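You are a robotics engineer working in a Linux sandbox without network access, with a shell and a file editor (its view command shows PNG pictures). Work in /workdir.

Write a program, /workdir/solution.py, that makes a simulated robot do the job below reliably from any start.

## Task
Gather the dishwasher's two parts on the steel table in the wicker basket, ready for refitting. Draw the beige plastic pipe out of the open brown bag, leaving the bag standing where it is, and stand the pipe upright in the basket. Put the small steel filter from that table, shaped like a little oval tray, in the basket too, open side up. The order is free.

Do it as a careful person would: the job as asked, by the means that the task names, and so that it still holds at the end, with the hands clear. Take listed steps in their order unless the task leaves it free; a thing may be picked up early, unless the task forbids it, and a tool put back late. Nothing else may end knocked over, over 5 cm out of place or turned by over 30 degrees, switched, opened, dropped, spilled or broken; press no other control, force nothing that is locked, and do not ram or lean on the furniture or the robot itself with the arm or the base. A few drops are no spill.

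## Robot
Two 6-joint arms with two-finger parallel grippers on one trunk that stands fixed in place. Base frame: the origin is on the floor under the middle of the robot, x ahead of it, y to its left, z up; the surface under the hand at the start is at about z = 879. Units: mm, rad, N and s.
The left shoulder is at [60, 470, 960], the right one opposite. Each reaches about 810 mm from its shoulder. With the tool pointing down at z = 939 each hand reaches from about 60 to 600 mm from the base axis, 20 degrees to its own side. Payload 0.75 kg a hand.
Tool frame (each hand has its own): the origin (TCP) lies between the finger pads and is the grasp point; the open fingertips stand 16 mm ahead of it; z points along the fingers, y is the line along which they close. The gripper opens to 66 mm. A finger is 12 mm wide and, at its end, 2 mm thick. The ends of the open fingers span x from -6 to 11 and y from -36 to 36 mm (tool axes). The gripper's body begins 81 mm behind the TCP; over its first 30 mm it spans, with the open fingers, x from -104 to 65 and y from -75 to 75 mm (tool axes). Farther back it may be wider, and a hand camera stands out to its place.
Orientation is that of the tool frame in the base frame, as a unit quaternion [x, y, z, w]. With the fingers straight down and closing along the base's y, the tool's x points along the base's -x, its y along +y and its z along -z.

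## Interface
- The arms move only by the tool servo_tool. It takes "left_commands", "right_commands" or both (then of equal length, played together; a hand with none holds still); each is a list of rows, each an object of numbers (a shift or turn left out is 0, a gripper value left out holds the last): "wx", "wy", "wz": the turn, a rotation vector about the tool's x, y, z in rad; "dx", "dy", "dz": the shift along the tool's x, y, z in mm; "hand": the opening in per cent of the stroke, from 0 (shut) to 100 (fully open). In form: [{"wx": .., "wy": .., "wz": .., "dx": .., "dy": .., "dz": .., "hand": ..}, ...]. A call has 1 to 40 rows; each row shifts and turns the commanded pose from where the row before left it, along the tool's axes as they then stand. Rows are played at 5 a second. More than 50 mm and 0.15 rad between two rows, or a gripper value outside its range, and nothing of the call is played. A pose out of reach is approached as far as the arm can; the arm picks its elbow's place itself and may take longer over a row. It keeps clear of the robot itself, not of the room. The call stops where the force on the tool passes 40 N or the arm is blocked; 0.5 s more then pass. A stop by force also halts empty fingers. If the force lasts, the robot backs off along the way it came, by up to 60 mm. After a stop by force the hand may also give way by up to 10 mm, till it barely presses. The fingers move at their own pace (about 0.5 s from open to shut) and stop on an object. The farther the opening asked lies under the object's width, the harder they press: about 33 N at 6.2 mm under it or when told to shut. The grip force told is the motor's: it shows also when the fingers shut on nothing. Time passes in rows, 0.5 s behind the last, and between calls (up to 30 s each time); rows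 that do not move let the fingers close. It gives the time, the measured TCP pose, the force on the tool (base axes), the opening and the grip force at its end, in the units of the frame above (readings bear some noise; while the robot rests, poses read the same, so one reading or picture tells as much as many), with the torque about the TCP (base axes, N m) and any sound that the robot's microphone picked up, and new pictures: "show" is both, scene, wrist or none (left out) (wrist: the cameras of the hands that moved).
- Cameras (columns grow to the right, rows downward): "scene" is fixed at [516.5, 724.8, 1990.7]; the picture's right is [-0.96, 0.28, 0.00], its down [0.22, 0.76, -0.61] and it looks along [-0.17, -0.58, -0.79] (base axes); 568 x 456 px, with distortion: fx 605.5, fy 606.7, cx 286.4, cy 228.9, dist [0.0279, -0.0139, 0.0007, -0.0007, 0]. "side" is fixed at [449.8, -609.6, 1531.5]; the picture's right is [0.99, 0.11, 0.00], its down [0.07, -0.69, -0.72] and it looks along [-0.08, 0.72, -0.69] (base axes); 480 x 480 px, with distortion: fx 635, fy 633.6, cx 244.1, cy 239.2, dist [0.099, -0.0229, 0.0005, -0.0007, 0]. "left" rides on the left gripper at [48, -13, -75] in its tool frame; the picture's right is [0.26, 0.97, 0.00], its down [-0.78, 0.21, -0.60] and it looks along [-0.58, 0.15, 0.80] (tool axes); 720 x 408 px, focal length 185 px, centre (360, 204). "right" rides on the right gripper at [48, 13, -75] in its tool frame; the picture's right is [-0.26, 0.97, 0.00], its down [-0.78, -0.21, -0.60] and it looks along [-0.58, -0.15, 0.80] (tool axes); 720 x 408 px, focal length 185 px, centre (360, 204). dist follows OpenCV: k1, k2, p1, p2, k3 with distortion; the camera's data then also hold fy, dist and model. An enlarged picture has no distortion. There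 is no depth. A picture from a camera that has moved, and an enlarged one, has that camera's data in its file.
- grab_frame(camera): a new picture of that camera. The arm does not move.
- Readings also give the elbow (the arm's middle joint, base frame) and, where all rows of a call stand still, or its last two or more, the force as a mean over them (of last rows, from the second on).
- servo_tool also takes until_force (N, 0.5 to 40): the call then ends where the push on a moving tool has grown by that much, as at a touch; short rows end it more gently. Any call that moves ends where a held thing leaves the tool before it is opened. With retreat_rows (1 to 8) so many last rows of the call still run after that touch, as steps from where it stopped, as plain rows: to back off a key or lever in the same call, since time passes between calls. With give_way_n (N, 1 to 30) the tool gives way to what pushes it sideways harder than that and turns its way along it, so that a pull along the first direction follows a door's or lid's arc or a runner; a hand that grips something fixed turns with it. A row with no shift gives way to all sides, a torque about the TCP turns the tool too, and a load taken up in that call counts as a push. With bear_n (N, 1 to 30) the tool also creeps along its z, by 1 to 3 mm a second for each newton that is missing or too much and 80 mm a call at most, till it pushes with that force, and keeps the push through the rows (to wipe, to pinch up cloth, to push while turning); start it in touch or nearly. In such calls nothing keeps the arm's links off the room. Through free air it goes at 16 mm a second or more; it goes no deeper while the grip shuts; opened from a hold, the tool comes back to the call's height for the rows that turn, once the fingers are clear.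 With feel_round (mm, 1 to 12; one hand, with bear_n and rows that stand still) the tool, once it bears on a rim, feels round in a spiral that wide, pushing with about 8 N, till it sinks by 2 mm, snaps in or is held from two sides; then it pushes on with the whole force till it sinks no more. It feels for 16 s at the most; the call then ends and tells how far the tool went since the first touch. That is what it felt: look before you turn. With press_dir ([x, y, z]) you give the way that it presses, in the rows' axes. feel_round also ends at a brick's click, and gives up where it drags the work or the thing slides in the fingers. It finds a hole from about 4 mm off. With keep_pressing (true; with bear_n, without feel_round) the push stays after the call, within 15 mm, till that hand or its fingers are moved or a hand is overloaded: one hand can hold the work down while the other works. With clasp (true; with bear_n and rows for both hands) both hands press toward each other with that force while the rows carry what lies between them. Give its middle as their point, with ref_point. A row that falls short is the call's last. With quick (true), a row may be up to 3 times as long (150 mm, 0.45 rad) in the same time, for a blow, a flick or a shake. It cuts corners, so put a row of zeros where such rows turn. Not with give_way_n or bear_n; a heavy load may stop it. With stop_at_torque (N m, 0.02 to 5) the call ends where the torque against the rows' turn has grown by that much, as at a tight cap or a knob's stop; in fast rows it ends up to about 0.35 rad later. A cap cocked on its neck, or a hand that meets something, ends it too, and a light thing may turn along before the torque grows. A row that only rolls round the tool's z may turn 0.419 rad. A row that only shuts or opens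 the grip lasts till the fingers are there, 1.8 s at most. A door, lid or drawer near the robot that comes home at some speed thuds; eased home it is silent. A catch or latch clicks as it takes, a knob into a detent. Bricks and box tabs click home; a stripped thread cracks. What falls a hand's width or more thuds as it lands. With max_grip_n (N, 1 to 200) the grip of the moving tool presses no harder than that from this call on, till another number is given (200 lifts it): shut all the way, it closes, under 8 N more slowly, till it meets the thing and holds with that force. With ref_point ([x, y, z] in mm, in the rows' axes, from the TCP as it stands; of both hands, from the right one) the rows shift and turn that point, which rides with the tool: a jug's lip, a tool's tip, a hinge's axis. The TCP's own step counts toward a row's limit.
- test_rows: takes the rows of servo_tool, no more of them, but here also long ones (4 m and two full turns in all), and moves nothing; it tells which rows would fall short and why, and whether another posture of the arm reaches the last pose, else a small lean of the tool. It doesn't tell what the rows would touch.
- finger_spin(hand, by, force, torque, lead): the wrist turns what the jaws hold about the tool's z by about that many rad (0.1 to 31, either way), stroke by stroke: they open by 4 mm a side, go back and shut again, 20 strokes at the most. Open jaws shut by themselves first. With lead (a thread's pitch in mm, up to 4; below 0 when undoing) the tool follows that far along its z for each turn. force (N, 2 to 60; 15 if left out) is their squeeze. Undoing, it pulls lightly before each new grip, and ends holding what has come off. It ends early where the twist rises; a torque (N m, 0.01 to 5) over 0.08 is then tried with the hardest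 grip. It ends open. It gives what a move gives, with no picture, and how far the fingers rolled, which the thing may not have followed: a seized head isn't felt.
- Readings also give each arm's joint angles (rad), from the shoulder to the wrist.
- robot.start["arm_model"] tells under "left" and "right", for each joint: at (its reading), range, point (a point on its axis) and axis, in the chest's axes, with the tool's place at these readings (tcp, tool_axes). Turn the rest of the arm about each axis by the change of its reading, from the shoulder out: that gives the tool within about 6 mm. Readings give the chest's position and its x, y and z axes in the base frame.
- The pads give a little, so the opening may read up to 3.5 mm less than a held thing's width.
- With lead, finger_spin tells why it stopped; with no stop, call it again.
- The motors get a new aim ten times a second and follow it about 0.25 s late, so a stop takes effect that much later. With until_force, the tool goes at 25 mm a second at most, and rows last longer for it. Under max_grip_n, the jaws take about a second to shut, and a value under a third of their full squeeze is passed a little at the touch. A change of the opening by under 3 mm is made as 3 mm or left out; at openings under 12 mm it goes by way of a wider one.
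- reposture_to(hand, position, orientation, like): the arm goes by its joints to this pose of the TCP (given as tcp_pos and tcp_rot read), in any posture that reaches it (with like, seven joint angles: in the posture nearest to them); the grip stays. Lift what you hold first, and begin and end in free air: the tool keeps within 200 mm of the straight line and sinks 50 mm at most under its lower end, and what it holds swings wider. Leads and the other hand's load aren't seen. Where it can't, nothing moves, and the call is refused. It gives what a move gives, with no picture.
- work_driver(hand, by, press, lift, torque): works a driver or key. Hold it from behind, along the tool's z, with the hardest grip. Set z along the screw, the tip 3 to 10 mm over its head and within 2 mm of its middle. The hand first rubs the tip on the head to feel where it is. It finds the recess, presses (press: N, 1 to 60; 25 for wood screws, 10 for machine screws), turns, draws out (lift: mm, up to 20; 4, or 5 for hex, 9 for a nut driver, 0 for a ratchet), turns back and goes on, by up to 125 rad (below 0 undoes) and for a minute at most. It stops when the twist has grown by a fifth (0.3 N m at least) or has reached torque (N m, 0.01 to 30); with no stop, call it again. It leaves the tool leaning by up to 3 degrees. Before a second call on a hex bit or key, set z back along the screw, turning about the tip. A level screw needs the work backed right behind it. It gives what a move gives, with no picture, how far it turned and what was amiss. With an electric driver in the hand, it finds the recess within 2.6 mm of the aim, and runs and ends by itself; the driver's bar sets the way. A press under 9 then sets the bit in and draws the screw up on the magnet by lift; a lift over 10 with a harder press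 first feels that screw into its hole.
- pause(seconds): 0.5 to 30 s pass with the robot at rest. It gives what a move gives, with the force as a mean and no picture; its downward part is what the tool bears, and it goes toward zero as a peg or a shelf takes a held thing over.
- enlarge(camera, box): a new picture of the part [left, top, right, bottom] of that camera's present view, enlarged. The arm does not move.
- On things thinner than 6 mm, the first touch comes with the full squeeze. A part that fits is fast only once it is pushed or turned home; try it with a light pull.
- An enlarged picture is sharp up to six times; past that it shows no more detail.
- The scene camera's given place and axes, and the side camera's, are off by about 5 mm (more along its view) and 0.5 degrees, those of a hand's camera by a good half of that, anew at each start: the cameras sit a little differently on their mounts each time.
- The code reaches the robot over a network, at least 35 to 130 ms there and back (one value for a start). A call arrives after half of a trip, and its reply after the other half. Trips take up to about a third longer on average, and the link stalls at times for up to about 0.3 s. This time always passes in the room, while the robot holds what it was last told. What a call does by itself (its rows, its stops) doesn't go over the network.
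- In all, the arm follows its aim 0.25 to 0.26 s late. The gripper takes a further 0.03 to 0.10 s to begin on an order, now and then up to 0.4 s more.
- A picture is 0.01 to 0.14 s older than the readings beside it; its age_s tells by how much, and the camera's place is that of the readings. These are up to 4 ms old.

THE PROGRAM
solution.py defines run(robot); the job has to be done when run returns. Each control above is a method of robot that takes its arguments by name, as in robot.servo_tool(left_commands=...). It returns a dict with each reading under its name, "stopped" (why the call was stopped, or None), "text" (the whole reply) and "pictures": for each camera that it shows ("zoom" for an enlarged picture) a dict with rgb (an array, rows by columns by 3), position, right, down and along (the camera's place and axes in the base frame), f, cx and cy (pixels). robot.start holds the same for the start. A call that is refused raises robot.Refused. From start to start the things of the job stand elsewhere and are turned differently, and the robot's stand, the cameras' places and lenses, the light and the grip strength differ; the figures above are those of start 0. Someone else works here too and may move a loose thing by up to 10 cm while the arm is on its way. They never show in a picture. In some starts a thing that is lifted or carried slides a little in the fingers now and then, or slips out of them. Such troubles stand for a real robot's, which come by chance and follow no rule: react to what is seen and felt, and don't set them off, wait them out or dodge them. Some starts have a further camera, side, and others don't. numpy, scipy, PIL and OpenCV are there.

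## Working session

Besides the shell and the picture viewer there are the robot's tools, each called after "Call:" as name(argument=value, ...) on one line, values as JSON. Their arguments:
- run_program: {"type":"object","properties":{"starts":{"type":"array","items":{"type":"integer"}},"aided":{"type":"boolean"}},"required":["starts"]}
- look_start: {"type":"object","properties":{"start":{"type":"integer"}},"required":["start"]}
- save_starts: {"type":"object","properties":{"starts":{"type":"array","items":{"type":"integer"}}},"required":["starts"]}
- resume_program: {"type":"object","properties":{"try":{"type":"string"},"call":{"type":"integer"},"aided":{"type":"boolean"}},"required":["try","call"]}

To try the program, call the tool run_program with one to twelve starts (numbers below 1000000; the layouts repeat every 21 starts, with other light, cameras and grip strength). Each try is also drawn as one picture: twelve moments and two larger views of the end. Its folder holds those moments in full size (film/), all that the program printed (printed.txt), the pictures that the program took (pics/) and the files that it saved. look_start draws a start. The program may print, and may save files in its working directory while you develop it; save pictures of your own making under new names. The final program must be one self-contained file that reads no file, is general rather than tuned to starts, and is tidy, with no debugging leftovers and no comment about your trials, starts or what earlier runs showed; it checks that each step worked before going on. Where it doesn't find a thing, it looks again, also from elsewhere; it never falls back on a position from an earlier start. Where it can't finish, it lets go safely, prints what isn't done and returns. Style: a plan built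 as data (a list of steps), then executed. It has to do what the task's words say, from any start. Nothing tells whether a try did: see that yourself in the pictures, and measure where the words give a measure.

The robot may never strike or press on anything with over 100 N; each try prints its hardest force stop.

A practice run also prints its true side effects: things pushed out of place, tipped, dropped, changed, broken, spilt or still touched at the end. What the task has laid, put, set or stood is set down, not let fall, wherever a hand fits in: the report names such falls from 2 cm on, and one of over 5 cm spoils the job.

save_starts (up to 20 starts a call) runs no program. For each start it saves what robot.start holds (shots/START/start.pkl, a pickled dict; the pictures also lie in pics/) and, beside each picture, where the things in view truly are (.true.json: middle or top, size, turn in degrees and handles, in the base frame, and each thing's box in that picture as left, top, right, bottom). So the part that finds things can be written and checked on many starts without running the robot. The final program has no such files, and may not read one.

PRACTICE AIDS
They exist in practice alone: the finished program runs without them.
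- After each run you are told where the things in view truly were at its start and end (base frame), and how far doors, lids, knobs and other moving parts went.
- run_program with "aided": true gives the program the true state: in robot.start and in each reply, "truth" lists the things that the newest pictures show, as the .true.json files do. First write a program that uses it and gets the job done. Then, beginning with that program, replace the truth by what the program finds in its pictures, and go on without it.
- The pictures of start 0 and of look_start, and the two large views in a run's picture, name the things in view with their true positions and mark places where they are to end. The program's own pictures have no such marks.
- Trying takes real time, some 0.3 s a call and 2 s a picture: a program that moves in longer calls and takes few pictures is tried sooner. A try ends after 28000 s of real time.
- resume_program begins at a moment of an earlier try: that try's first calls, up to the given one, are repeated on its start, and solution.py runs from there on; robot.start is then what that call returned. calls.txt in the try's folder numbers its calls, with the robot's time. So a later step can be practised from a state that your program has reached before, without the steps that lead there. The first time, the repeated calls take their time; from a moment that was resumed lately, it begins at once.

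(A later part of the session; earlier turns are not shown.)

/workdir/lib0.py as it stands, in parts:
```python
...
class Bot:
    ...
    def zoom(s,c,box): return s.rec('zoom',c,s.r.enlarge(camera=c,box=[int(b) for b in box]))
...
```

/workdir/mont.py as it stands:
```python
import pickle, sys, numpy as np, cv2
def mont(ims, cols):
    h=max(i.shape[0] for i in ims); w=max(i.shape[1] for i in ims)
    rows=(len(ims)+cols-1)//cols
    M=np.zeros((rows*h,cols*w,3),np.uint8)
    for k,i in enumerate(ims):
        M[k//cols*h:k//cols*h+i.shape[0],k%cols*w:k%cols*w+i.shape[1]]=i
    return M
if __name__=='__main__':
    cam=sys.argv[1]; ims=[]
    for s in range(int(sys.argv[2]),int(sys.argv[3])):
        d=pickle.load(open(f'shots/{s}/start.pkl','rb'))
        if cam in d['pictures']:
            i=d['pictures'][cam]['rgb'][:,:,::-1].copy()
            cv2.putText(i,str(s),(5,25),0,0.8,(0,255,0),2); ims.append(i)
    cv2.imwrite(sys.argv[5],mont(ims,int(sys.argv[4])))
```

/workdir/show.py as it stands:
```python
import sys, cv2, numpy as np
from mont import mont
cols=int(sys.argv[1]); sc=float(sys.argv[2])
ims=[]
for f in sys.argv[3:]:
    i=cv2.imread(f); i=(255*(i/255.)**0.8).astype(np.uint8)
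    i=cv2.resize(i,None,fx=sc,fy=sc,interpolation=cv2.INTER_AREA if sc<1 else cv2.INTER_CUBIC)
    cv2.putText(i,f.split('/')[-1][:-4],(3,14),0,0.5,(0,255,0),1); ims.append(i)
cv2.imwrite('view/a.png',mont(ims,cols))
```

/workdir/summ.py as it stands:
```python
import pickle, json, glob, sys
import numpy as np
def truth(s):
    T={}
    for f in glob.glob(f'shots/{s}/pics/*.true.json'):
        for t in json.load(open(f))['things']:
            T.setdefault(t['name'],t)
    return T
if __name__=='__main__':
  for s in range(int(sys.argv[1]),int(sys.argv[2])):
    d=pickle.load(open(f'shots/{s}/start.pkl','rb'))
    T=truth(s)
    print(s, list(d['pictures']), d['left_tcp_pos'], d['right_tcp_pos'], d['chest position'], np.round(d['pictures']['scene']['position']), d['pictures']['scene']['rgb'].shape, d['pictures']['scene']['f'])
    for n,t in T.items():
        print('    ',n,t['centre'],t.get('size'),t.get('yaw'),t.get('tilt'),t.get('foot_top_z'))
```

```bash
cd /workdir && python summ.py 0 21 && cat runs/008_start15/printed.txt && ls runs/008_start15 runs/008_start15/pics
```

```text
0 ['scene', 'right', 'left', 'side'] [270.4, 104.8, 1139.9] [263.8, -120.6, 1140.0] [0.1, -0.1, 960.2] [ 516.  725. 1991.] (456, 568, 3) 605.5
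     dishwasher overflow pipe [401.0, -150.0, 968.0] [40.0, 40.0, 172.0] 180.0 0 [882.0, 1054.0]
     bread basket [391.0, 16.0, 911.0] [230.0, 160.0, 65.0] 176.0 0 [879.0, 944.0]
     dishwasher filter [505.0, 196.0, 895.0] [92.0, 67.0, 32.0] -59.0 0 [879.0, 911.0]
     bag of sugar [401.0, -150.0, 948.0] [91.0, 64.0, 138.0] 180.0 0 [879.0, 1017.0]
     long steel pan [500.0, 368.0, 929.0] [325.0, 176.0, 100.0] -180.0 0 [879.0, 979.0]
     spoon drawer [460.0, -2.0, 758.0] None None None None
1 ['scene', 'right', 'left', 'side'] [270.9, 103.7, 1139.3] [274.6, -95.6, 1140.6] [-0.0, -0.1, 959.9] [ 564.  648. 1968.] (456, 568, 3) 605.5
     dishwasher overflow pipe [441.0, -150.0, 968.0] [40.0, 40.0, 172.0] 180.0 0 [882.0, 1054.0]
     bread basket [477.0, 26.0, 911.0] [230.0, 160.0, 65.0] -2.0 0 [879.0, 944.0]
     dishwasher filter [434.0, 189.0, 895.0] [92.0, 67.0, 32.0] 164.0 0 [879.0, 911.0]
     bag of sugar [441.0, -150.0, 948.0] [91.0, 64.0, 138.0] 180.0 0 [879.0, 1017.0]
     long steel pan [550.0, 368.0, 929.0] [325.0, 176.0, 100.0] -180.0 0 [879.0, 979.0]
2 ['scene', 'right', 'left', 'side'] [299.8, 189.2, 1140.7] [221.8, -684.7, 1129.9] [0.2, -0.0, 959.8] [-369.  912. 2192.] (456, 568, 3) 605.5
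     dishwasher overflow pipe [656.0, -100.0, 968.0] [40.0, 40.0, 172.0] 180.0 0 [882.0, 1054.0]
     bread basket [599.0, 80.0, 911.0] [230.0, 160.0, 65.0] -158.0 0 [879.0, 944.0]
     dishwasher filter [674.0, 256.0, 895.0] [92.0, 67.0, 32.0] -15.0 0 [879.0, 911.0]
     long steel pan [550.0, 418.0, 929.0] [325.0, 176.0, 100.0] -180.0 0 [879.0, 979.0]
     hood washer start button [321.0, -804.0, 740.0] None None None None
3 ['scene', 'right', 'left', 'side'] [310.8, 170.8, 1140.5] [436.4, -756.6, 1117.5] [0.0, -0.2, 959.9] [ 241.  496. 1674.] (456, 568, 3) 605.5
     dishwasher overflow pipe [595.0, -100.0, 968.0] [40.0, 40.0, 172.0] 180.0 0 [882.0, 1054.0]
     bread basket [568.0, 59.0, 911.0] [230.0, 160.0, 65.0] -9.0 0 [879.0, 944.0]
     dishwasher filter [530.0, 206.0, 895.0] [92.0, 67.0, 32.0] 4.0 0 [879.0, 911.0]
     wash rack [575.0, -564.0, 921.0] [498.0, 498.0, 85.0] -90.0 0 [879.0, 964.0]
     long steel pan [500.0, 418.0, 929.0] [325.0, 176.0, 100.0] 180.0 0 [879.0, 979.0]
     hood washer spray arm [575.0, -564.0, 808.0] None None None None
     hood washer start button [271.0, -804.0, 740.0] None None None None
     spoon drawer [460.0, 48.0, 758.0] None None None None
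     bag of sugar [595.0, -100.0, 948.0] [91.0, 64.0, 138.0] 180.0 0 [879.0, 1017.0]
4 ['scene', 'right', 'left', 'side'] [297.9, 192.1, 1141.0] [442.2, -738.5, 1136.8] [-0.0, 0.0, 959.9] [ 208.  542. 1727.] (456, 568, 3) 604.4
     dishwasher overflow pipe [520.0, -104.0, 968.0] [40.0, 40.0, 172.0] 180.0 0 [882.0, 1054.0]
     bread basket [577.0, 61.0, 911.0] [230.0, 160.0, 65.0] 14.0 0 [879.0, 944.0]
     dishwasher filter [491.0, 276.0, 895.0] [92.0, 67.0, 32.0] -128.0 0 [879.0, 911.0]
     wash rack [575.0, -514.0, 921.0] [498.0, 498.0, 85.0] -90.0 0 [879.0, 964.0]
     long steel pan [500.0, 468.0, 929.0] [325.0, 176.0, 100.0] -180.0 0 [879.0, 979.0]
     hood washer spray arm [575.0, -514.0, 808.0] None None None None
     bag of sugar [520.0, -104.0, 948.0] [91.0, 64.0, 138.0] 180.0 0 [879.0, 1017.0]
     spoon drawer [460.0, 98.0, 758.0] None None None None
     hood washer start button [271.0, -754.0, 740.0] None None None None
5 ['scene', 'right', 'left', 'side'] [302.7, 184.0, 1141.7] [274.5, -94.5, 1140.1] [-0.0, 0.1, 960.0] [-136.  944. 2266.] (456, 568, 3) 605.5
     dishwasher overflow pipe [460.0, -150.0, 968.0] [40.0, 40.0, 172.0] 180.0 0 [882.0, 1054.0]
     bread basket [563.0, 113.0, 911.0] [230.0, 160.0, 65.0] -166.0 0 [879.0, 944.0]
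     dishwasher filter [339.0, 187.0, 895.0] [92.0, 67.0, 32.0] -21.0 0 [879.0, 911.0]
     bag of sugar [460.0, -150.0, 948.0] [91.0, 64.0, 138.0] 180.0 0 [879.0, 1017.0]
     long steel pan [500.0, 368.0, 929.0] [325.0, 176.0, 100.0] 180.0 0 [879.0, 979.0]
     soup spoon [450.0, 488.0, 884.0] [190.0, 40.0, 10.0] 180.0 0 [879.0, 889.0]
     spoon drawer [460.0, -2.0, 758.0] None None None None
6 ['scene', 'right', 'left', 'side'] [272.2, 100.3, 1139.9] [196.1, -701.2, 1129.0] [0.1, -0.1, 960.0] [ 207.  477. 1728.] (456, 568, 3) 524.5
     dishwasher overflow pipe [570.0, -149.0, 968.0] [40.0, 40.0, 172.0] 180.0 0 [882.0, 1054.0]
     bread basket [585.0, -4.0, 911.0] [230.0, 160.0, 65.0] 171.0 0 [879.0, 944.0]
     dishwasher filter [564.0, 184.0, 895.0] [92.0, 67.0, 32.0] -140.0 0 [879.0, 911.0]
     hood washer start button [321.0, -754.0, 740.0] None None None None
     bag of sugar [570.0, -149.0, 948.0] [91.0, 64.0, 138.0] 180.0 0 [879.0, 1017.0]
7 ['scene', 'right', 'left', 'side'] [307.6, 176.2, 1140.5] [438.2, -753.7, 1121.2] [-0.0, -0.0, 960.1] [  78.  462. 2164.] (456, 568, 3) 605.5
     dishwasher overflow pipe [696.0, -100.0, 968.0] [40.0, 40.0, 172.0] 180.0 0 [882.0, 1054.0]
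     bread basket [651.0, 57.0, 911.0] [230.0, 160.0, 65.0] -165.0 0 [879.0, 944.0]
     dishwasher filter [549.0, 251.0, 895.0] [92.0, 67.0, 32.0] -27.0 0 [879.0, 911.0]
     wash rack [575.0, -564.0, 921.0] [498.0, 498.0, 85.0] -90.0 0 [879.0, 964.0]
     long steel pan [500.0, 418.0, 929.0] [325.0, 176.0, 100.0] -180.0 0 [879.0, 979.0]
     hood washer spray arm [575.0, -564.0, 808.0] None None None None
     spoon drawer [460.0, 48.0, 758.0] None None None None
8 ['scene', 'right', 'left', 'side'] [294.4, 198.1, 1140.6] [284.3, -58.5, 1139.4] [-0.0, -0.0, 959.9] [ 690.  475. 1705.] (456, 568, 3) 496.9
     dishwasher overflow pipe [467.0, -100.0, 968.0] [40.0, 40.0, 172.0] 180.0 0 [882.0, 1054.0]
     bread basket [507.0, 45.0, 911.0] [230.0, 160.0, 65.0] -178.0 0 [879.0, 944.0]
     dishwasher filter [542.0, 244.0, 895.0] [92.0, 67.0, 32.0] -34.0 0 [879.0, 911.0]
     bag of sugar [467.0, -100.0, 948.0] [91.0, 64.0, 138.0] 180.0 0 [879.0, 1017.0]
     long steel pan [550.0, 418.0, 929.0] [325.0, 176.0, 100.0] 180.0 0 [879.0, 979.0]
9 ['scene', 'right', 'left', 'side'] [258.2, 133.3, 1140.8] [455.6, -736.3, 1136.8] [-0.2, -0.1, 960.0] [  99.  337. 1880.] (456, 568, 3) 605.5
     dishwasher overflow pipe [570.0, -88.0, 968.0] [40.0, 40.0, 172.0] 180.0 0 [882.0, 1054.0]
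     bread basket [554.0, 69.0, 911.0] [230.0, 160.0, 65.0] -18.0 0 [879.0, 944.0]
     dishwasher filter [472.0, 289.0, 895.0] [92.0, 67.0, 32.0] -33.0 0 [879.0, 911.0]
     wash rack [625.0, -514.0, 921.0] [498.0, 498.0, 85.0] -90.0 0 [879.0, 964.0]
     hood washer spray arm [625.0, -514.0, 808.0] None None None None
     bag of sugar [570.0, -88.0, 948.0] [91.0, 64.0, 138.0] 180.0 0 [879.0, 1017.0]
10 ['scene', 'right', 'left', 'side'] [296.1, 196.0, 1140.7] [443.6, -747.3, 1121.2] [-0.1, 0.1, 960.0] [ 411.  357. 1909.] (456, 568, 3) 605.5
     dishwasher overflow pipe [620.0, -100.0, 968.0] [40.0, 40.0, 172.0] 180.0 0 [882.0, 1054.0]
     bread basket [680.0, 88.0, 911.0] [230.0, 160.0, 65.0] -140.0 0 [879.0, 944.0]
     dishwasher filter [461.0, 225.0, 895.0] [92.0, 67.0, 32.0] 156.0 0 [879.0, 911.0]
     wash rack [575.0, -564.0, 921.0] [498.0, 498.0, 85.0] -90.0 0 [879.0, 964.0]
     long steel pan [500.0, 418.0, 929.0] [325.0, 176.0, 100.0] 180.0 0 [879.0, 979.0]
     hood washer spray arm [575.0, -564.0, 808.0] None None None None
     spoon drawer [460.0, 48.0, 758.0] None None None None
     soup spoon [450.0, 538.0, 884.0] [190.0, 40.0, 10.0] 180.0 0 [879.0, 889.0]
11 ['scene', 'right', 'left', 'side'] [266.5, 115.7, 1140.6] [268.5, -111.1, 1140.3] [-0.0, -0.1, 960.0] [ 586.  525. 1646.] (456, 568, 3) 525.2
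     dishwasher overflow pipe [483.0, -150.0, 968.0] [40.0, 40.0, 172.0] 180.0 0 [882.0, 1054.0]
     bread basket [468.0, 2.0, 911.0] [230.0, 160.0, 65.0] 12.0 0 [879.0, 944.0]
     dishwasher filter [521.0, 197.0, 895.0] [92.0, 67.0, 32.0] -171.0 0 [879.0, 911.0]
     bag of sugar [483.0, -150.0, 948.0] [91.0, 64.0, 138.0] 180.0 0 [879.0, 1017.0]
     long steel pan [550.0, 368.0, 929.0] [325.0, 176.0, 100.0] -180.0 0 [879.0, 979.0]
12 ['scene', 'right', 'left', 'side'] [296.0, 195.6, 1173.1] [474.5, -698.6, 1114.7] [-0.1, -0.1, 959.9] [ 278.  530. 1796.] (456, 568, 3) 572.2
     dishwasher overflow pipe [482.0, -50.0, 968.0] [40.0, 40.0, 172.0] 180.0 0 [882.0, 1054.0]
     bread basket [539.0, 110.0, 911.0] [230.0, 160.0, 65.0] -13.0 0 [879.0, 944.0]
     dishwasher filter [328.0, 300.0, 895.0] [92.0, 67.0, 32.0] -32.0 0 [879.0, 911.0]
     wash rack [575.0, -514.0, 921.0] [498.0, 498.0, 85.0] -90.0 0 [879.0, 964.0]
     hood washer spray arm [575.0, -514.0, 808.0] None None None None
     bag of sugar [482.0, -50.0, 948.0] [91.0, 64.0, 138.0] 180.0 0 [879.0, 1017.0]
     long steel pan [500.0, 468.0, 929.0] [325.0, 176.0, 100.0] -180.0 0 [879.0, 979.0]
     hood washer start button [271.0, -754.0, 740.0] None None None None
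13 ['scene', 'right', 'left', 'side'] [261.5, 125.2, 1140.6] [410.0, -779.5, 1134.4] [0.0, 0.0, 960.0] [  18.  229. 1814.] (456, 568, 3) 605.5
     dishwasher overflow pipe [520.0, -144.0, 968.0] [40.0, 40.0, 172.0] 180.0 0 [882.0, 1054.0]
     bread basket [520.0, 16.0, 911.0] [230.0, 160.0, 65.0] 180.0 0 [879.0, 944.0]
     dishwasher filter [513.0, 162.0, 895.0] [92.0, 67.0, 32.0] -20.0 0 [879.0, 911.0]
     wash rack [575.0, -564.0, 921.0] [498.0, 498.0, 85.0] -90.0 0 [879.0, 964.0]
     bag of sugar [520.0, -144.0, 948.0] [91.0, 64.0, 138.0] 180.0 0 [879.0, 1017.0]
     hood washer spray arm [575.0, -564.0, 808.0] None None None None
     spoon drawer [460.0, 48.0, 758.0] None None None None
     long steel pan [500.0, 418.0, 929.0] [325.0, 176.0, 100.0] 180.0 0 [879.0, 979.0]
14 ['scene', 'right', 'left', 'side'] [274.4, 96.4, 1139.5] [383.7, -807.5, 1139.4] [-0.1, 0.1, 960.0] [ 577.  293. 1889.] (456, 568, 3) 587.6
     dishwasher overflow pipe [565.0, -200.0, 968.0] [40.0, 40.0, 172.0] 180.0 0 [882.0, 1054.0]
     bread basket [565.0, -40.0, 911.0] [230.0, 160.0, 65.0] -180.0 0 [879.0, 944.0]
     dishwasher filter [553.0, 151.0, 895.0] [92.0, 67.0, 32.0] 141.0 0 [879.0, 911.0]
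     wash rack [575.0, -664.0, 921.0] [498.0, 498.0, 85.0] -90.0 0 [879.0, 964.0]
     long steel pan [500.0, 318.0, 929.0] [325.0, 176.0, 100.0] -180.0 0 [879.0, 979.0]
     hood washer spray arm [575.0, -664.0, 808.0] None None None None
     spoon drawer [460.0, -52.0, 758.0] None None None None
15 ['scene', 'right', 'left', 'side'] [292.3, 200.0, 1141.1] [218.4, -685.4, 1128.1] [-0.1, 0.0, 959.9] [ 463.  644. 1690.] (456, 568, 3) 550.5
     dishwasher overflow pipe [570.0, -120.0, 968.0] [40.0, 40.0, 172.0] 180.0 0 [882.0, 1054.0]
     bread basket [551.0, 61.0, 911.0] [230.0, 160.0, 65.0] 6.0 0 [879.0, 944.0]
     dishwasher filter [617.0, 260.0, 895.0] [92.0, 67.0, 32.0] -59.0 0 [879.0, 911.0]
     hood washer start button [321.0, -754.0, 740.0] None None None None
     long steel pan [550.0, 468.0, 929.0] [325.0, 176.0, 100.0] 180.0 0 [879.0, 979.0]
16 ['scene', 'right', 'left', 'side'] [301.8, 186.2, 1141.0] [395.4, -469.9, 1036.8] [-0.0, -0.1, 959.9] [ 460.  489. 1779.] (456, 568, 3) 468.3
     dishwasher overflow pipe [473.0, -100.0, 968.0] [40.0, 40.0, 172.0] 180.0 0 [882.0, 1054.0]
     bread basket [480.0, 54.0, 911.0] [230.0, 160.0, 65.0] 167.0 0 [879.0, 944.0]
     dishwasher filter [500.0, 256.0, 895.0] [92.0, 67.0, 32.0] 25.0 0 [879.0, 911.0]
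     wash rack [575.0, -564.0, 921.0] [498.0, 498.0, 85.0] -90.0 0 [879.0, 964.0]
     hood washer spray arm [575.0, -564.0, 808.0] None None None None
     hood washer overflow pipe [341.0, -314.0, 720.0] [40.0, 40.0, 140.0] -180.0 0 [650.0, 790.0]
     long steel pan [500.0, 418.0, 929.0] [325.0, 176.0, 100.0] -180.0 0 [879.0, 979.0]
     bag of sugar [473.0, -100.0, 948.0] [91.0, 64.0, 138.0] 180.0 0 [879.0, 1017.0]
     spoon drawer [460.0, 48.0, 758.0] None None None None
17 ['scene', 'right', 'left', 'side'] [260.5, 127.3, 1140.1] [219.9, -679.1, 1138.4] [0.0, -0.0, 960.0] [ 475.  613. 1597.] (456, 568, 3) 547.5
     dishwasher overflow pipe [507.0, -100.0, 968.0] [40.0, 40.0, 172.0] 180.0 0 [882.0, 1054.0]
     bread basket [579.0, 73.0, 911.0] [230.0, 160.0, 65.0] -2.0 0 [879.0, 944.0]
     dishwasher filter [370.0, 220.0, 895.0] [92.0, 67.0, 32.0] 123.0 0 [879.0, 911.0]
     bag of sugar [507.0, -100.0, 948.0] [91.0, 64.0, 138.0] 180.0 0 [879.0, 1017.0]
     hood washer start button [321.0, -804.0, 740.0] None None None None
18 ['scene', 'right', 'left', 'side'] [309.0, 174.5, 1140.5] [281.2, -70.3, 1139.3] [-0.1, -0.1, 959.8] [ 470.  650. 1582.] (456, 568, 3) 529.5
     dishwasher overflow pipe [441.0, -100.0, 968.0] [40.0, 40.0, 172.0] 180.0 0 [882.0, 1054.0]
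     bread basket [476.0, 64.0, 911.0] [230.0, 160.0, 65.0] -176.0 0 [879.0, 944.0]
     dishwasher filter [485.0, 232.0, 895.0] [92.0, 67.0, 32.0] 46.0 0 [879.0, 911.0]
     bag of sugar [441.0, -100.0, 948.0] [91.0, 64.0, 138.0] 180.0 0 [879.0, 1017.0]
     long steel pan [500.0, 418.0, 929.0] [325.0, 176.0, 100.0] 180.0 0 [879.0, 979.0]
     spoon drawer [460.0, 48.0, 758.0] None None None None
19 ['scene', 'right', 'left', 'side'] [256.5, 136.1, 1141.3] [437.7, -744.8, 1134.6] [0.2, -0.1, 960.2] [ 498.  514. 1775.] (456, 568, 3) 546.7
     dishwasher overflow pipe [520.0, -116.0, 968.0] [40.0, 40.0, 172.0] 180.0 0 [882.0, 1054.0]
     bread basket [509.0, 46.0, 911.0] [230.0, 160.0, 65.0] -166.0 0 [879.0, 944.0]
     dishwasher filter [408.0, 258.0, 895.0] [92.0, 67.0, 32.0] -76.0 0 [879.0, 911.0]
     wash rack [575.0, -514.0, 921.0] [498.0, 498.0, 85.0] -90.0 0 [879.0, 964.0]
     bag of sugar [520.0, -116.0, 948.0] [91.0, 64.0, 138.0] 180.0 0 [879.0, 1017.0]
     hood washer spray arm [575.0, -514.0, 808.0] None None None None
     hood washer start button [271.0, -754.0, 740.0] None None None None
     spoon drawer [460.0, 98.0, 758.0] None None None None
20 ['scene', 'right', 'left', 'side'] [303.7, 181.9, 1140.8] [220.9, -685.7, 1130.0] [-0.1, -0.0, 959.9] [ -96.  257. 1792.] (456, 568, 3) 605.5
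     dishwasher overflow pipe [508.0, -100.0, 968.0] [40.0, 40.0, 172.0] 180.0 0 [882.0, 1054.0]
     bread basket [532.0, 40.0, 911.0] [230.0, 160.0, 65.0] 4.0 0 [879.0, 944.0]
     dishwasher filter [410.0, 250.0, 895.0] [92.0, 67.0, 32.0] -89.0 0 [879.0, 911.0]
     bag of sugar [508.0, -100.0, 948.0] [91.0, 64.0, 138.0] 180.0 0 [879.0, 1017.0]
     long steel pan [550.0, 418.0, 929.0] [325.0, 176.0, 100.0] 180.0 0 [879.0, 979.0]
     hood washer start button [321.0, -804.0, 740.0] None None None None
sync     l t0.8 [ 292.  199. 1141.] err [-0.3 -0.2  0. ] dq [0 0 0 2 0 0] q5 1.86 F [-1.3, 2.4, -5.2] w 65.9 0.0  
[ 0.95  0.32  0.    1.44 -1.68  1.07  2.57]
sync     l t3.5 [ 519.  135. 1182.] err [-1.   5.4 12.4] dq [ -4 -19  -9   9   2  -6] q5 1.07 F [0.4, -1.2, 3.9] w 65.9 0.0  
[ 0.95  0.32  0.    1.44 -1.68  1.07  1.  ]
sync     l t6.0 [ 519.  134. 1180.] err [-0.7  4.2  9.9] dq [ -4 -17  -6   9  -3   1] q5 1.06 F [-2.0, 4.9, 1.3] w 65.9 0.0  
   TRUE dishwasher filter [617.0, 260.0, 895.0] -59.0 0 [879.0, 911.0]
sync     l t9.5 [ 588.  244. 1044.] err [-1.2  0.4  9. ] dq [  2 -11  -9  -4   7   4] q5 1.66 F [-27.2, 9.1, -11.8] w 65.9 0.0  
over     l t12.1 [589. 244. 964.] err [-0.1  0.  -1.5] dq [ 2  1  2 -5 -2 -4] q5 1.36 F [-9.6, 3.5, -4.7] w 65.9 0.0  
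   TRUE dishwasher filter [617.0, 260.0, 895.0] -59.0 0 [879.0, 911.0]
grip     l t14.2 [590. 243. 966.] err [ 0.4 -0.4  1.2] dq [ 1  1 -6 -1  3 -4] q5 1.36 F [-15.9, 5.3, -6.6] w 33.0 0.0  
down     l t16.8 [589. 242. 902.] err [-0.1 -1.2 -3.3] dq [ 2  6  0  1 -4 -1] q5 1.18 F [7.4, -1.8, -0.7] w 33.0 0.0  
 settle  l t18.5 [589. 244. 903.] err [-0.8  0.2 -2.5] dq [ 1 -1 10 -1 -9 -1] q5 1.18 F [18.5, -7.1, 2.5] w 33.0 0.0  
 settle  l t20.1 [589. 243. 904.] err [-1.1 -0.2 -1. ] dq [ 1 -1  5  1 -2 -1] q5 1.18 F [9.7, -3.6, 0.1] w 33.0 0.0  
   TRUE dishwasher filter [617.0, 260.0, 895.0] -59.0 0 [879.0, 911.0]
grip     l t22.7 [588. 244. 905.] err [-1.1  0.1  0.3] dq [ 1 -1  0 -1  5 -4] q5 1.19 F [1.9, 0.1, 0.3] w 3.1 18.0  
   TRUE dishwasher filter [613.0, 258.0, 895.0] -58.0 1 [879.0, 912.0]
up       l t24.9 [590. 243. 925.] err [ 0.8 -0.5 -0.2] dq [  2   8 -15  -5  11   8] q5 1.25 F [11.2, -3.4, 0.9] w 2.4 16.1  
   TRUE dishwasher filter [615.0, 257.0, 911.0] -58.0 7 [891.0, 931.0]
up       l t27.5 [590. 243. 995.] err [ 0.2 -0.1 -0.4] dq [ 1  4 -7 -2  5  0] q5 1.47 F [-2.8, -0.3, -4.6] w 2.4 16.5  
   TRUE dishwasher filter [615.0, 258.0, 981.0] -57.0 7 [961.0, 1001.0]
Traceback (most recent call last):
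  File "solution.py", line 185, in run
    A.line(D+[0,0,85],R,step=25,tag='over',show='wrist'); A.settle(); tr()
    ~~~~~~^^^^^^^^^^^^^^^^^^^^^^^^^^^^^^^^^^^^^^^^^^^^^^
  File "solution.py", line 148, in line
    return s.follow(qs,**kw)
           ~~~~~~~~^^^^^^^^^
  File "solution.py", line 125, in follow
    v=q-prev; d=np.where(np.abs(v)>0.0015,np.sign(v),0); prev=np.where(d!=0,q,prev)
      ~^~~~~
TypeError: unsupported operand type(s) for -: 'NoneType' and 'float'
runs/008_start15:
calls.txt
film
film.png
log.pkl
pics
printed.txt
solution.py

runs/008_start15/pics:
000_left.json
000_left.png
000_right.json
000_right.png
000_scene.json
000_scene.png
000_side.json
000_side.png
003_left.json
003_left.png
004_zoom.json
004_zoom.png
005_zoom.json
005_zoom.png
008_left.json
008_left.png
009_zoom.json
009_zoom.png
010_zoom.json
010_zoom.png
011_side.json
011_side.png
013_left.json
013_left.png
016_left.json
016_left.png
017_zoom.json
017_zoom.png
018_side.json
018_side.png
024_left.json
024_left.png
025_side.json
025_side.png
026_left.json
026_left.png
027_side.json
027_side.png
030_side.json
030_side.png
031_left.json
031_left.png
032_side.json
032_side.png
033_zoom.json
033_zoom.png
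034_zoom.json
034_zoom.png
```

View /workdir/start0/pics/000_scene.png

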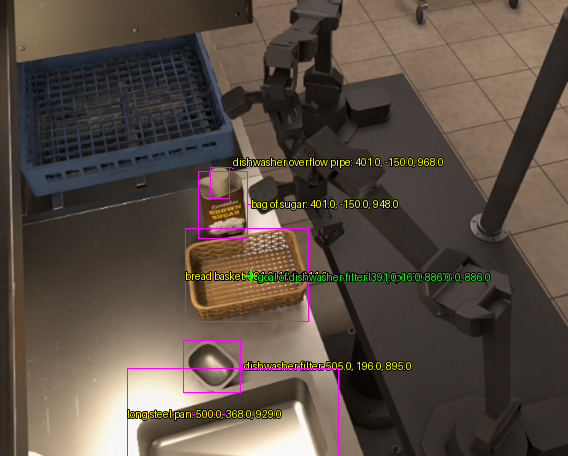

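Call:
save_starts(starts=[1000,1001,1002,1003,1004,1005,1006,1007,1008,1009,1010,1011,1012,1013,1014,1015,1016,1017,1018,1019])

```text
shots/1000: start.pkl, pics/000_scene.true.json, pics/000_right.true.json, pics/000_left.true.json, pics/000_side.true.json
shots/1001: start.pkl, pics/000_scene.true.json, pics/000_right.true.json, pics/000_left.true.json, pics/000_side.true.json
shots/1002: start.pkl, pics/000_scene.true.json, pics/000_right.true.json, pics/000_left.true.json, pics/000_side.true.json
shots/1003: start.pkl, pics/000_scene.true.json, pics/000_right.true.json, pics/000_left.true.json, pics/000_side.true.json
shots/1004: start.pkl, pics/000_scene.true.json, pics/000_right.true.json, pics/000_left.true.json, pics/000_side.true.json
shots/1005: start.pkl, pics/000_scene.true.json, pics/000_right.true.json, pics/000_left.true.json, pics/000_side.true.json
shots/1006: start.pkl, pics/000_scene.true.json, pics/000_right.true.json, pics/000_left.true.json, pics/000_side.true.json
shots/1007: start.pkl, pics/000_scene.true.json, pics/000_right.true.json, pics/000_left.true.json, pics/000_side.true.json
shots/1008: start.pkl, pics/000_scene.true.json, pics/000_right.true.json, pics/000_left.true.json, pics/000_side.true.json
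shots/1009: start.pkl, pics/000_scene.true.json, pics/000_right.true.json, pics/000_left.true.json, pics/000_side.true.json
shots/1010: start.pkl, pics/000_scene.true.json, pics/000_right.true.json, pics/000_left.true.json, pics/000_side.true.json
shots/1011: start.pkl, pics/000_scene.true.json, pics/000_right.true.json, pics/000_left.true.json, pics/000_side.true.json
shots/1012: start.pkl, pics/000_scene.true.json, pics/000_right.true.json, pics/000_left.true.json, pics/000_side.true.json
shots/1013: start.pkl, pics/000_scene.true.json, pics/000_right.true.json, pics/000_left.true.json, pics/000_side.true.json
shots/1014: start.pkl, pics/000_scene.true.json, pics/000_right.true.json, pics/000_left.true.json, pics/000_side.true.json
shots/1015: start.pkl, pics/000_scene.true.json, pics/000_right.true.json, pics/000_left.true.json, pics/000_side.true.json
shots/1016: start.pkl, pics/000_scene.true.json, pics/000_right.true.json, pics/000_left.true.json, pics/000_side.true.json
shots/1017: start.pkl, pics/000_scene.true.json, pics/000_right.true.json, pics/000_left.true.json, pics/000_side.true.json
shots/1018: start.pkl, pics/000_scene.true.json, pics/000_right.true.json, pics/000_left.true.json, pics/000_side.true.json
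shots/1019: start.pkl, pics/000_scene.true.json, pics/000_right.true.json, pics/000_left.true.json, pics/000_side.true.json
```

Call:
save_starts(starts=[500000,500001,500002,500003,500004,500005,500006,500007,500008,500009,500010,500011,500012,500013,500014,500015,500016,500017,500018,500019])

```text
shots/500000: start.pkl, pics/000_scene.true.json, pics/000_right.true.json, pics/000_left.true.json, pics/000_side.true.json
shots/500001: start.pkl, pics/000_scene.true.json, pics/000_right.true.json, pics/000_left.true.json, pics/000_side.true.json
shots/500002: start.pkl, pics/000_scene.true.json, pics/000_right.true.json, pics/000_left.true.json, pics/000_side.true.json
shots/500003: start.pkl, pics/000_scene.true.json, pics/000_right.true.json, pics/000_left.true.json, pics/000_side.true.json
shots/500004: start.pkl, pics/000_scene.true.json, pics/000_right.true.json, pics/000_left.true.json, pics/000_side.true.json
shots/500005: start.pkl, pics/000_scene.true.json, pics/000_right.true.json, pics/000_left.true.json, pics/000_side.true.json
shots/500006: start.pkl, pics/000_scene.true.json, pics/000_right.true.json, pics/000_left.true.json, pics/000_side.true.json
shots/500007: start.pkl, pics/000_scene.true.json, pics/000_right.true.json, pics/000_left.true.json, pics/000_side.true.json
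shots/500008: start.pkl, pics/000_scene.true.json, pics/000_right.true.json, pics/000_left.true.json, pics/000_side.true.json
shots/500009: start.pkl, pics/000_scene.true.json, pics/000_right.true.json, pics/000_left.true.json, pics/000_side.true.json
shots/500010: start.pkl, pics/000_scene.true.json, pics/000_right.true.json, pics/000_left.true.json, pics/000_side.true.json
shots/500011: start.pkl, pics/000_scene.true.json, pics/000_right.true.json, pics/000_left.true.json, pics/000_side.true.json
shots/500012: start.pkl, pics/000_scene.true.json, pics/000_right.true.json, pics/000_left.true.json, pics/000_side.true.json
shots/500013: start.pkl, pics/000_scene.true.json, pics/000_right.true.json, pics/000_left.true.json, pics/000_side.true.json
shots/500014: start.pkl, pics/000_scene.true.json, pics/000_right.true.json, pics/000_left.true.json, pics/000_side.true.json
shots/500015: start.pkl, pics/000_scene.true.json, pics/000_right.true.json, pics/000_left.true.json, pics/000_side.true.json
shots/500016: start.pkl, pics/000_scene.true.json, pics/000_right.true.json, pics/000_left.true.json, pics/000_side.true.json
shots/500017: start.pkl, pics/000_scene.true.json, pics/000_right.true.json, pics/000_left.true.json, pics/000_side.true.json
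shots/500018: start.pkl, pics/000_scene.true.json, pics/000_right.true.json, pics/000_left.true.json, pics/000_side.true.json
shots/500019: start.pkl, pics/000_scene.true.json, pics/000_right.true.json, pics/000_left.true.json, pics/000_side.true.json
```

```bash
cd /workdir && cat > t.py <<'E'
import pickle,os,numpy as np
from summ import truth
S=sorted(int(x) for x in os.listdir('shots'))
for s in S:
    if s<21: continue
    d=pickle.load(open(f'shots/{s}/start.pkl','rb')); T=truth(s); c=d['pictures']['scene']; e=d['pictures'].get('side')
    g=lambda n:(T[n]['centre'][:2],T[n]['yaw']) if n in T else None
    print(s,s%21,np.round(c['position']),c['f'],'side',np.round(e['position']) if e else None,g('dishwasher overflow pipe'),g('bread basket'),g('dishwasher filter'),np.round(d['right_tcp_pos']))
E
python t.py
```

```text
21 0 [ 559.  867. 1852.] 605.5 side [ 450.   30. 1876.] ([401.0, -150.0], 180.0) ([391.0, 16.0], 176.0) ([505.0, 196.0], -59.0) [ 280.  -77. 1140.]
22 1 [ 607.  783. 1844.] 605.5 side [-292. -820. 2100.] ([441.0, -150.0], 180.0) ([477.0, 26.0], -2.0) ([434.0, 189.0], 164.0) [ 264. -120. 1141.]
23 2 [ 405.  791. 2049.] 602.6 side [-484.  637. 2329.] ([656.0, -100.0], 180.0) ([599.0, 80.0], -158.0) ([674.0, 256.0], -15.0) [ 222. -685. 1130.]
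24 3 [ 484.  582. 1606.] 565.1 side [ 481. 1229. 1985.] ([595.0, -100.0], 180.0) ([568.0, 59.0], -9.0) ([530.0, 206.0], 4.0) [ 432. -752. 1132.]
25 4 [ 361.  555. 1758.] 561.9 side [-201.  294. 2169.] ([520.0, -104.0], 180.0) ([577.0, 61.0], 14.0) ([491.0, 276.0], -128.0) [ 446. -741. 1123.]
26 5 [ -25.  699. 1969.] 605.5 side [ 520.  569. 1708.] ([460.0, -150.0], 180.0) ([563.0, 113.0], -166.0) ([339.0, 187.0], -21.0) [ 274.  -96. 1140.]
27 6 [ 513.  458. 1791.] 590.3 side [-123.  456. 2079.] ([570.0, -149.0], 180.0) ([585.0, -4.0], 171.0) ([564.0, 184.0], -140.0) [ 195. -698. 1136.]
28 7 [ 347.  513. 1714.] 554.3 side [ 176.  925. 2318.] ([696.0, -100.0], 180.0) ([651.0, 57.0], -165.0) ([549.0, 251.0], -27.0) [ 268. -112. 1140.]
29 8 [ 450.  538. 1768.] 570.6 side [ -22. 1009. 2279.] ([467.0, -100.0], 180.0) ([507.0, 45.0], -178.0) ([542.0, 244.0], -34.0) [ 217. -683. 1136.]
30 9 [ 110.  416. 1827.] 605.5 side [ 710.  715. 2080.] ([570.0, -88.0], 180.0) ([554.0, 69.0], -18.0) ([472.0, 289.0], -33.0) [ 461. -740. 1118.]
31 10 [ 433.  466. 1802.] 522.3 side [-117.  372. 2075.] ([620.0, -100.0], 180.0) ([680.0, 88.0], -140.0) ([461.0, 225.0], 156.0) [ 396. -470. 1036.]
32 11 [ -48. -673. 1843.] 398.9 side [ 664.  406. 1782.] ([483.0, -150.0], 180.0) ([468.0, 2.0], 12.0) ([521.0, 197.0], -171.0) [ 199. -698. 1133.]
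33 12 [ 464.  785. 2001.] 605.5 side [-158.  599. 2001.] ([482.0, -50.0], 180.0) ([539.0, 110.0], -13.0) ([328.0, 300.0], -32.0) [ 396. -470. 1037.]
34 13 [  87.  199. 1870.] 605.5 side [ 610.  812. 1835.] ([520.0, -144.0], 180.0) ([520.0, 16.0], -180.0) ([513.0, 162.0], -20.0) [ 412. -781. 1133.]
35 14 [ 405.  377. 1823.] 605.5 side [ 326. 1147. 2063.] ([565.0, -200.0], 180.0) ([565.0, -40.0], 180.0) ([553.0, 151.0], 141.0) [ 384. -807. 1136.]
36 15 [ 627.  771. 2059.] 605.5 side [  54.  394. 1836.] ([570.0, -120.0], 180.0) ([551.0, 61.0], 6.0) ([617.0, 260.0], -59.0) [ 218. -687. 1128.]
37 16 [ -21. -644. 1633.] 568.7 side [ 609.  604. 1633.] ([473.0, -100.0], 180.0) ([480.0, 54.0], 167.0) ([500.0, 256.0], 25.0) [ 395. -470. 1037.]
38 17 [ 717.  444. 1684.] 605.5 side [-127.  596. 1926.] ([507.0, -100.0], 180.0) ([579.0, 73.0], -2.0) ([370.0, 220.0], 123.0) [ 396. -471. 1036.]
39 18 [ 646.  678. 2073.] 605.5 side [-141.  201. 1829.] ([441.0, -100.0], 180.0) ([476.0, 64.0], -176.0) ([485.0, 232.0], 46.0) [ 443. -738. 1133.]
1000 13 [ 181.  484. 1647.] 605.5 side [ 533. 1145. 2070.] ([520.0, -144.0], 180.0) ([520.0, 16.0], 180.0) ([513.0, 162.0], -20.0) [ 410. -780. 1134.]
1001 14 [ 317.  444. 1739.] 605.5 side [-280.  795. 2226.] ([565.0, -200.0], 180.0) ([565.0, -40.0], -180.0) ([553.0, 151.0], 141.0) [ 383. -807. 1134.]
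1002 15 [ 179.  465. 1834.] 540.2 side [ 447. 1266. 2110.] ([570.0, -120.0], 180.0) ([551.0, 61.0], 6.0) ([617.0, 260.0], -59.0) [ 216. -683. 1135.]
1003 16 [ 677.  487. 1684.] 495.6 side [  21.  659. 1956.] ([473.0, -100.0], 180.0) ([480.0, 54.0], 166.0) ([500.0, 256.0], 25.0) [ 284.  -59. 1140.]
1004 17 [ 510.  504. 1698.] 511.5 side [ -57.  560. 1994.] ([507.0, -100.0], 180.0) ([579.0, 73.0], -2.0) ([370.0, 220.0], 123.0) [ 396. -471. 1036.]
1005 18 [ 386.  489. 1766.] 491.9 side [ 378.  978. 2335.] ([441.0, -100.0], 180.0) ([476.0, 64.0], -176.0) ([485.0, 232.0], 46.0) [ 396. -469. 1036.]
1006 19 [ 541.  678. 2048.] 605.5 side [  89.  375. 1775.] ([520.0, -116.0], 180.0) ([509.0, 46.0], -166.0) ([408.0, 258.0], -76.0) [ 396. -470. 1036.]
1007 20 [ 194.  659. 2082.] 573.2 side [ 604. 1139. 2169.] ([508.0, -100.0], 180.0) ([532.0, 40.0], 4.0) ([410.0, 250.0], -89.0) [ 216. -683. 1136.]
1008 0 [ 640.  392. 1739.] 466.3 side [ -89.  874. 1738.] ([401.0, -150.0], 180.0) ([391.0, 16.0], 176.0) ([505.0, 196.0], -59.0) [ 271. -105. 1140.]
1009 1 [ 653.  597. 1482.] 537.4 side [ 125. -533. 1482.] ([441.0, -150.0], 180.0) ([477.0, 26.0], -2.0) ([434.0, 189.0], 164.0) [ 262. -126. 1141.]
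1010 2 [ 398.  513. 1831.] 456.5 side [ 311. 1262. 2096.] ([656.0, -100.0], 180.0) ([599.0, 80.0], -158.0) ([674.0, 256.0], -15.0) [ 222. -685. 1130.]
1011 3 [ 203.  442. 1722.] 605.5 side [ -15.  973. 2205.] ([595.0, -100.0], 180.0) ([568.0, 59.0], -9.0) ([530.0, 206.0], 4.0) [ 437. -756. 1114.]
1012 4 [ 617.  974. 1770.] 605.5 side [ 616. -498. 1557.] ([520.0, -104.0], 180.0) ([577.0, 61.0], 14.0) ([491.0, 276.0], -128.0) [ 278.  -84. 1140.]
1013 5 [-117.  422. 1668.] 558.7 side [ 550.  871. 1866.] ([460.0, -150.0], 180.0) ([563.0, 113.0], -166.0) ([339.0, 187.0], -21.0) [ 447. -742. 1120.]
1014 6 [ 200.  384. 1817.] 523.2 side [ 697.  -45. 2025.] ([570.0, -149.0], 180.0) ([585.0, -4.0], 171.0) ([564.0, 184.0], -140.0) [ 194. -697. 1134.]
1015 7 [ 103.  508. 2156.] 605.5 side [ 410.  654. 1574.] ([696.0, -100.0], 180.0) ([651.0, 57.0], -165.0) ([549.0, 251.0], -27.0) [ 438. -754. 1118.]
1016 8 [ 592. -578. 1460.] 605.5 side [ 539.  916. 1840.] ([467.0, -100.0], 180.0) ([507.0, 45.0], -178.0) ([542.0, 244.0], -34.0) [ 277.  -82. 1140.]
1017 9 [ -43.  467. 2178.] 605.5 side [ 543.  416. 1900.] ([570.0, -88.0], 180.0) ([554.0, 69.0], -18.0) ([472.0, 289.0], -33.0) [ 460. -740. 1118.]
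1018 10 [ 402.  494. 1788.] 585.3 side [-152.  859. 2304.] ([620.0, -100.0], 180.0) ([680.0, 88.0], -140.0) ([461.0, 225.0], 156.0) [ 439. -743. 1137.]
1019 11 [ 709.  412. 1680.] 500.7 side [  67.  651. 1951.] ([483.0, -150.0], 180.0) ([468.0, 2.0], 12.0) ([521.0, 197.0], -171.0) [ 265. -119. 1141.]
500000 11 [ 593.  418. 1794.] 536.6 side [ 744.  915. 2336.] ([483.0, -150.0], 180.0) ([468.0, 2.0], 12.0) ([521.0, 197.0], -171.0) [ 198. -696. 1138.]
500001 12 [ 638.  522. 1720.] 541.6 side [  98.  679. 2054.] ([482.0, -50.0], 180.0) ([539.0, 110.0], -13.0) ([328.0, 300.0], -32.0) [ 396. -470. 1037.]
500002 13 [ 127.  434. 1684.] 605.5 side [ -309. -1086.  1850.] ([520.0, -144.0], 180.0) ([520.0, 16.0], -180.0) ([513.0, 162.0], -20.0) [ 410. -779. 1133.]
500003 14 [ -43.  505. 2044.] 605.5 side [ 624.  393. 1796.] ([565.0, -200.0], 180.0) ([565.0, -40.0], -180.0) ([553.0, 151.0], 141.0) [ 384. -807. 1135.]
500004 15 [ 673.  509. 1808.] 501.9 side [  -9.  208. 1916.] ([570.0, -120.0], 180.0) ([551.0, 61.0], 6.0) ([617.0, 260.0], -59.0) [ 220. -685. 1128.]
500005 16 [ 565.  667. 1569.] 484.8 side [ -68.  464. 1666.] ([473.0, -100.0], 180.0) ([480.0, 54.0], 166.0) ([500.0, 256.0], 25.0) [ 442. -739. 1129.]
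500006 17 [ 616.  536. 1670.] 561.6 side [-191.  274. 1670.] ([507.0, -100.0], 180.0) ([579.0, 73.0], -2.0) ([370.0, 220.0], 123.0) [ 221. -680. 1139.]
500007 18 [ 635.  574. 1612.] 497.8 side [ 458. 1172. 2127.] ([441.0, -100.0], 180.0) ([476.0, 64.0], -176.0) ([485.0, 232.0], 46.0) [ 274.  -96. 1139.]
500008 19 [ 411.  499. 1797.] 557.8 side [ -60.  944. 2325.] ([520.0, -116.0], 180.0) ([509.0, 46.0], -166.0) ([408.0, 258.0], -76.0) [ 440. -746. 1126.]
500009 20 [ 413.  392. 1869.] 605.5 side [ 422. 1265. 2009.] ([508.0, -100.0], 180.0) ([532.0, 40.0], 4.0) ([410.0, 250.0], -89.0) [ 220. -688. 1133.]
500010 0 [ 621.  440. 1720.] 471.5 side [ 541.  959. 2315.] ([401.0, -150.0], 180.0) ([391.0, 16.0], 176.0) ([505.0, 196.0], -59.0) [ 276.  -88. 1140.]
500011 1 [ 432.  739. 1914.] 605.5 side [ 133. -494. 1537.] ([441.0, -150.0], 180.0) ([477.0, 26.0], -2.0) ([434.0, 189.0], 164.0) [ 267. -114. 1141.]
500012 2 [ 269.  668. 2143.] 605.5 side [ 582.   41. 2083.] ([656.0, -100.0], 180.0) ([599.0, 80.0], -158.0) ([674.0, 256.0], -15.0) [ 222. -685. 1130.]
500013 3 [ 582.  304. 1894.] 605.5 side [  45.  380. 2180.] ([595.0, -100.0], 180.0) ([568.0, 59.0], -9.0) ([530.0, 206.0], 4.0) [ 432. -752. 1132.]
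500014 4 [ 368.  690. 2119.] 605.5 side [-233.  352. 2119.] ([520.0, -104.0], 180.0) ([577.0, 61.0], 14.0) ([491.0, 276.0], -128.0) [ 447. -742. 1119.]
500015 5 [-110.  696. 1948.] 605.5 side [ 574.  339. 1907.] ([460.0, -150.0], 180.0) ([563.0, 113.0], -166.0) ([339.0, 187.0], -21.0) [ 448. -742. 1119.]
500016 6 [ -274. -1082.  1818.] 605.5 side [ 384.  630. 1564.] ([570.0, -149.0], 180.0) ([585.0, -4.0], 171.0) ([564.0, 184.0], -140.0) [ 194. -698. 1136.]
500017 7 [ 104.  504. 2147.] 605.5 side [ 389. -191. 2084.] ([696.0, -100.0], 180.0) ([651.0, 57.0], -165.0) ([549.0, 251.0], -27.0) [ 434. -751. 1136.]
500018 8 [ 679. 1001. 1691.] 605.5 side [ 743. -489. 1504.] ([467.0, -100.0], 180.0) ([507.0, 45.0], -178.0) ([542.0, 244.0], -34.0) [ 284.  -62. 1140.]
500019 9 [ 483.  701. 2123.] 605.5 side [-1.000e+00  2.900e+02  1.859e+03] ([570.0, -88.0], 180.0) ([554.0, 69.0], -18.0) ([472.0, 289.0], -33.0) [ 456. -737. 1132.]
```

```bash
cd /workdir && python - <<'E'
import json,glob
for f in sorted(glob.glob('runs/003_start8/pics/*zoom.json')):
    d=json.load(open(f)); print(f,{k:d[k] for k in d if k in('f','cx','cy','position','size','width','height')})
E
ls runs/003_start8/pics/*.png; python -c "
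import pickle
d=pickle.load(open('/workdir/shots/0/start.pkl','rb'));print(d.keys());print(d['arm_model']);print({k:(v if k!='rgb' else v.shape) for k,v in d['pictures']['left'].items()})"
```

```text
runs/003_start8/pics/001_zoom.json {'position': [689.9, 474.6, 1705.2], 'f': 2804.0, 'cx': 356.3, 'cy': -512.4}
runs/003_start8/pics/002_zoom.json {'position': [689.9, 474.6, 1705.2], 'f': 1980.2, 'cx': 639.3, 'cy': 412.8}
runs/003_start8/pics/003_zoom.json {'position': [689.9, 474.6, 1705.2], 'f': 1394.3, 'cx': 457.0, 'cy': 136.9}
runs/003_start8/pics/004_zoom.json {'position': [615.0, 995.0, 2299.6], 'f': 5458.0, 'cx': 497.8, 'cy': -650.9}
runs/003_start8/pics/005_zoom.json {'position': [615.0, 995.0, 2299.6], 'f': 3755.4, 'cx': 382.3, 'cy': 386.1}
runs/003_start8/pics/006_zoom.json {'position': [615.0, 995.0, 2299.6], 'f': 2696.1, 'cx': 365.1, 'cy': 102.9}
runs/003_start8/pics/020_zoom.json {'position': [477.3, 258.8, 1027.9], 'f': 376.7, 'cx': 360.0, 'cy': 253.0}
runs/003_start8/pics/026_zoom.json {'position': [689.9, 474.6, 1705.2], 'f': 1450.9, 'cx': 529.4, 'cy': 519.7}
runs/003_start8/pics/027_zoom.json {'position': [615.0, 995.0, 2299.6], 'f': 2725.0, 'cx': 278.8, 'cy': 489.5}
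runs/003_start8/pics/000_left.png
runs/003_start8/pics/000_right.png
runs/003_start8/pics/000_scene.png
runs/003_start8/pics/000_side.png
runs/003_start8/pics/001_zoom.png
runs/003_start8/pics/002_zoom.png
runs/003_start8/pics/003_zoom.png
runs/003_start8/pics/004_zoom.png
runs/003_start8/pics/005_zoom.png
runs/003_start8/pics/006_zoom.png
runs/003_start8/pics/017_left.png
runs/003_start8/pics/019_left.png
runs/003_start8/pics/019_scene.png
runs/003_start8/pics/020_zoom.png
runs/003_start8/pics/021_left.png
runs/003_start8/pics/022_left.png
runs/003_start8/pics/023_side.png
runs/003_start8/pics/024_right.png
runs/003_start8/pics/024_scene.png
runs/003_start8/pics/025_right.png
runs/003_start8/pics/025_scene.png
runs/003_start8/pics/026_zoom.png
runs/003_start8/pics/027_zoom.png
dict_keys(['stopped', 'text', 'time', 'left_tcp_pos', 'left_tcp_rot', 'left_wrist_force', 'left_torque', 'left_width', 'left_grasp_force', 'left_joint angles', 'left_elbow', 'right_tcp_pos', 'right_tcp_rot', 'right_wrist_force', 'right_torque', 'right_width', 'right_grasp_force', 'right_joint angles', 'right_elbow', 'chest position', 'chest axes', 'pictures', 'arm_model'])
{'left': {'at': [1.04772, 0.29897, 0.0, 0.89431, 0.00087, 1.96158, 1.04615], 'range': [[-3.05433, 3.05433], [-1.81514, 1.22173], [0.0, 0.0], [0.03491, 3.10669], [-3.05433, 3.05433], [-1.8326, 2.19911], [-3.05433, 3.05433]], 'point': [[60.0, 470.0, -48.1], [60.0, 470.0, 0.0], [60.0, 470.0, 0.0], [132.6, 344.2, 269.2], [225.4, 183.1, 342.9], [271.9, 102.6, 379.8], [271.1, 103.7, 275.0]], 'axis': [[0.0, 0.0, -1.0], [0.8663, 0.4995, 0.0], [0.0, 0.0, 0.0], [0.8663, 0.4995, 0.0], [-0.4643, 0.8053, -0.3686], [0.8665, 0.4992, -0.0009], [0.0073, -0.011, 0.9999]], 'slides': [False, False, False, False, False, False, False], 'tcp': [270.5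, 104.8, 180.0], 'tool_axes': [[-1.0, 0.0011, 0.0065], [0.0012, 0.9999, 0.0109], [-0.0065, 0.011, -0.9999]]}, 'right': {'at': [1.04231, 0.22288, 0.0, 1.00618, 0.0014, 1.9251, 1.04039], 'range': [[-3.05433, 3.05433], [-1.81514, 1.22173], [0.0, 0.0], [0.03491, 3.10669], [-3.05433, 3.05433], [-1.8326, 2.19911], [-3.05433, 3.05433]], 'point': [[60.0, -470.0, -48.0], [60.0, -470.0, 0.0], [60.0, -470.0, 0.0], [122.7, -362.6, 279.4], [217.7, -199.9, 346.5], [265.2, -118.5, 380.0], [264.4, -119.6, 275.2]], 'axis': [[0.0, 0.0, 1.0], [-0.8636, 0.5042, 0.0], [0.0, 0.0, 0.0], [-0.8636, 0.5042, 0.0], [0.475, 0.8136, 0.3352], [-0.8638, 0.5038, 0.0013], [-0.0074, -0.01, -0.9999]], 'slides': [False, False, False, False, False, False, False], 'tcp': [263.8, -120.5, 180.3], 'tool_axes': [[-1.0, -0.0016, 0.0066], [-0.0016, 0.9999, -0.01], [-0.0066, -0.01, -0.9999]]}}
{'position': array([ 222.3,   91.8, 1213.9]), 'right': array([-0.2543,  0.967 ,  0.0133]), 'down': array([0.7806, 0.1972, 0.593 ]), 'along': array([ 0.5708,  0.1612, -0.8051]), 'f': 184.7, 'cx': 360.0, 'cy': 204.0, 'age_s': 0.035, 'rgb': (408, 720, 3)}
```

```bash
cd /workdir && R=runs/003_start8/pics; python show.py 3 0.7 $R/001_zoom.png $R/002_zoom.png $R/003_zoom.png $R/004_zoom.png $R/005_zoom.png $R/006_zoom.png; python -c "
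import cv2,glob
for f in sorted(glob.glob('$R/*zoom.png')): print(f,cv2.imread(f).shape)"
```

```text
runs/003_start8/pics/001_zoom.png (453, 568, 3)
runs/003_start8/pics/002_zoom.png (453, 568, 3)
runs/003_start8/pics/003_zoom.png (453, 568, 3)
runs/003_start8/pics/004_zoom.png (480, 480, 3)
runs/003_start8/pics/005_zoom.png (480, 480, 3)
runs/003_start8/pics/006_zoom.png (480, 480, 3)
runs/003_start8/pics/020_zoom.png (408, 720, 3)
runs/003_start8/pics/026_zoom.png (453, 568, 3)
runs/003_start8/pics/027_zoom.png (480, 480, 3)
```

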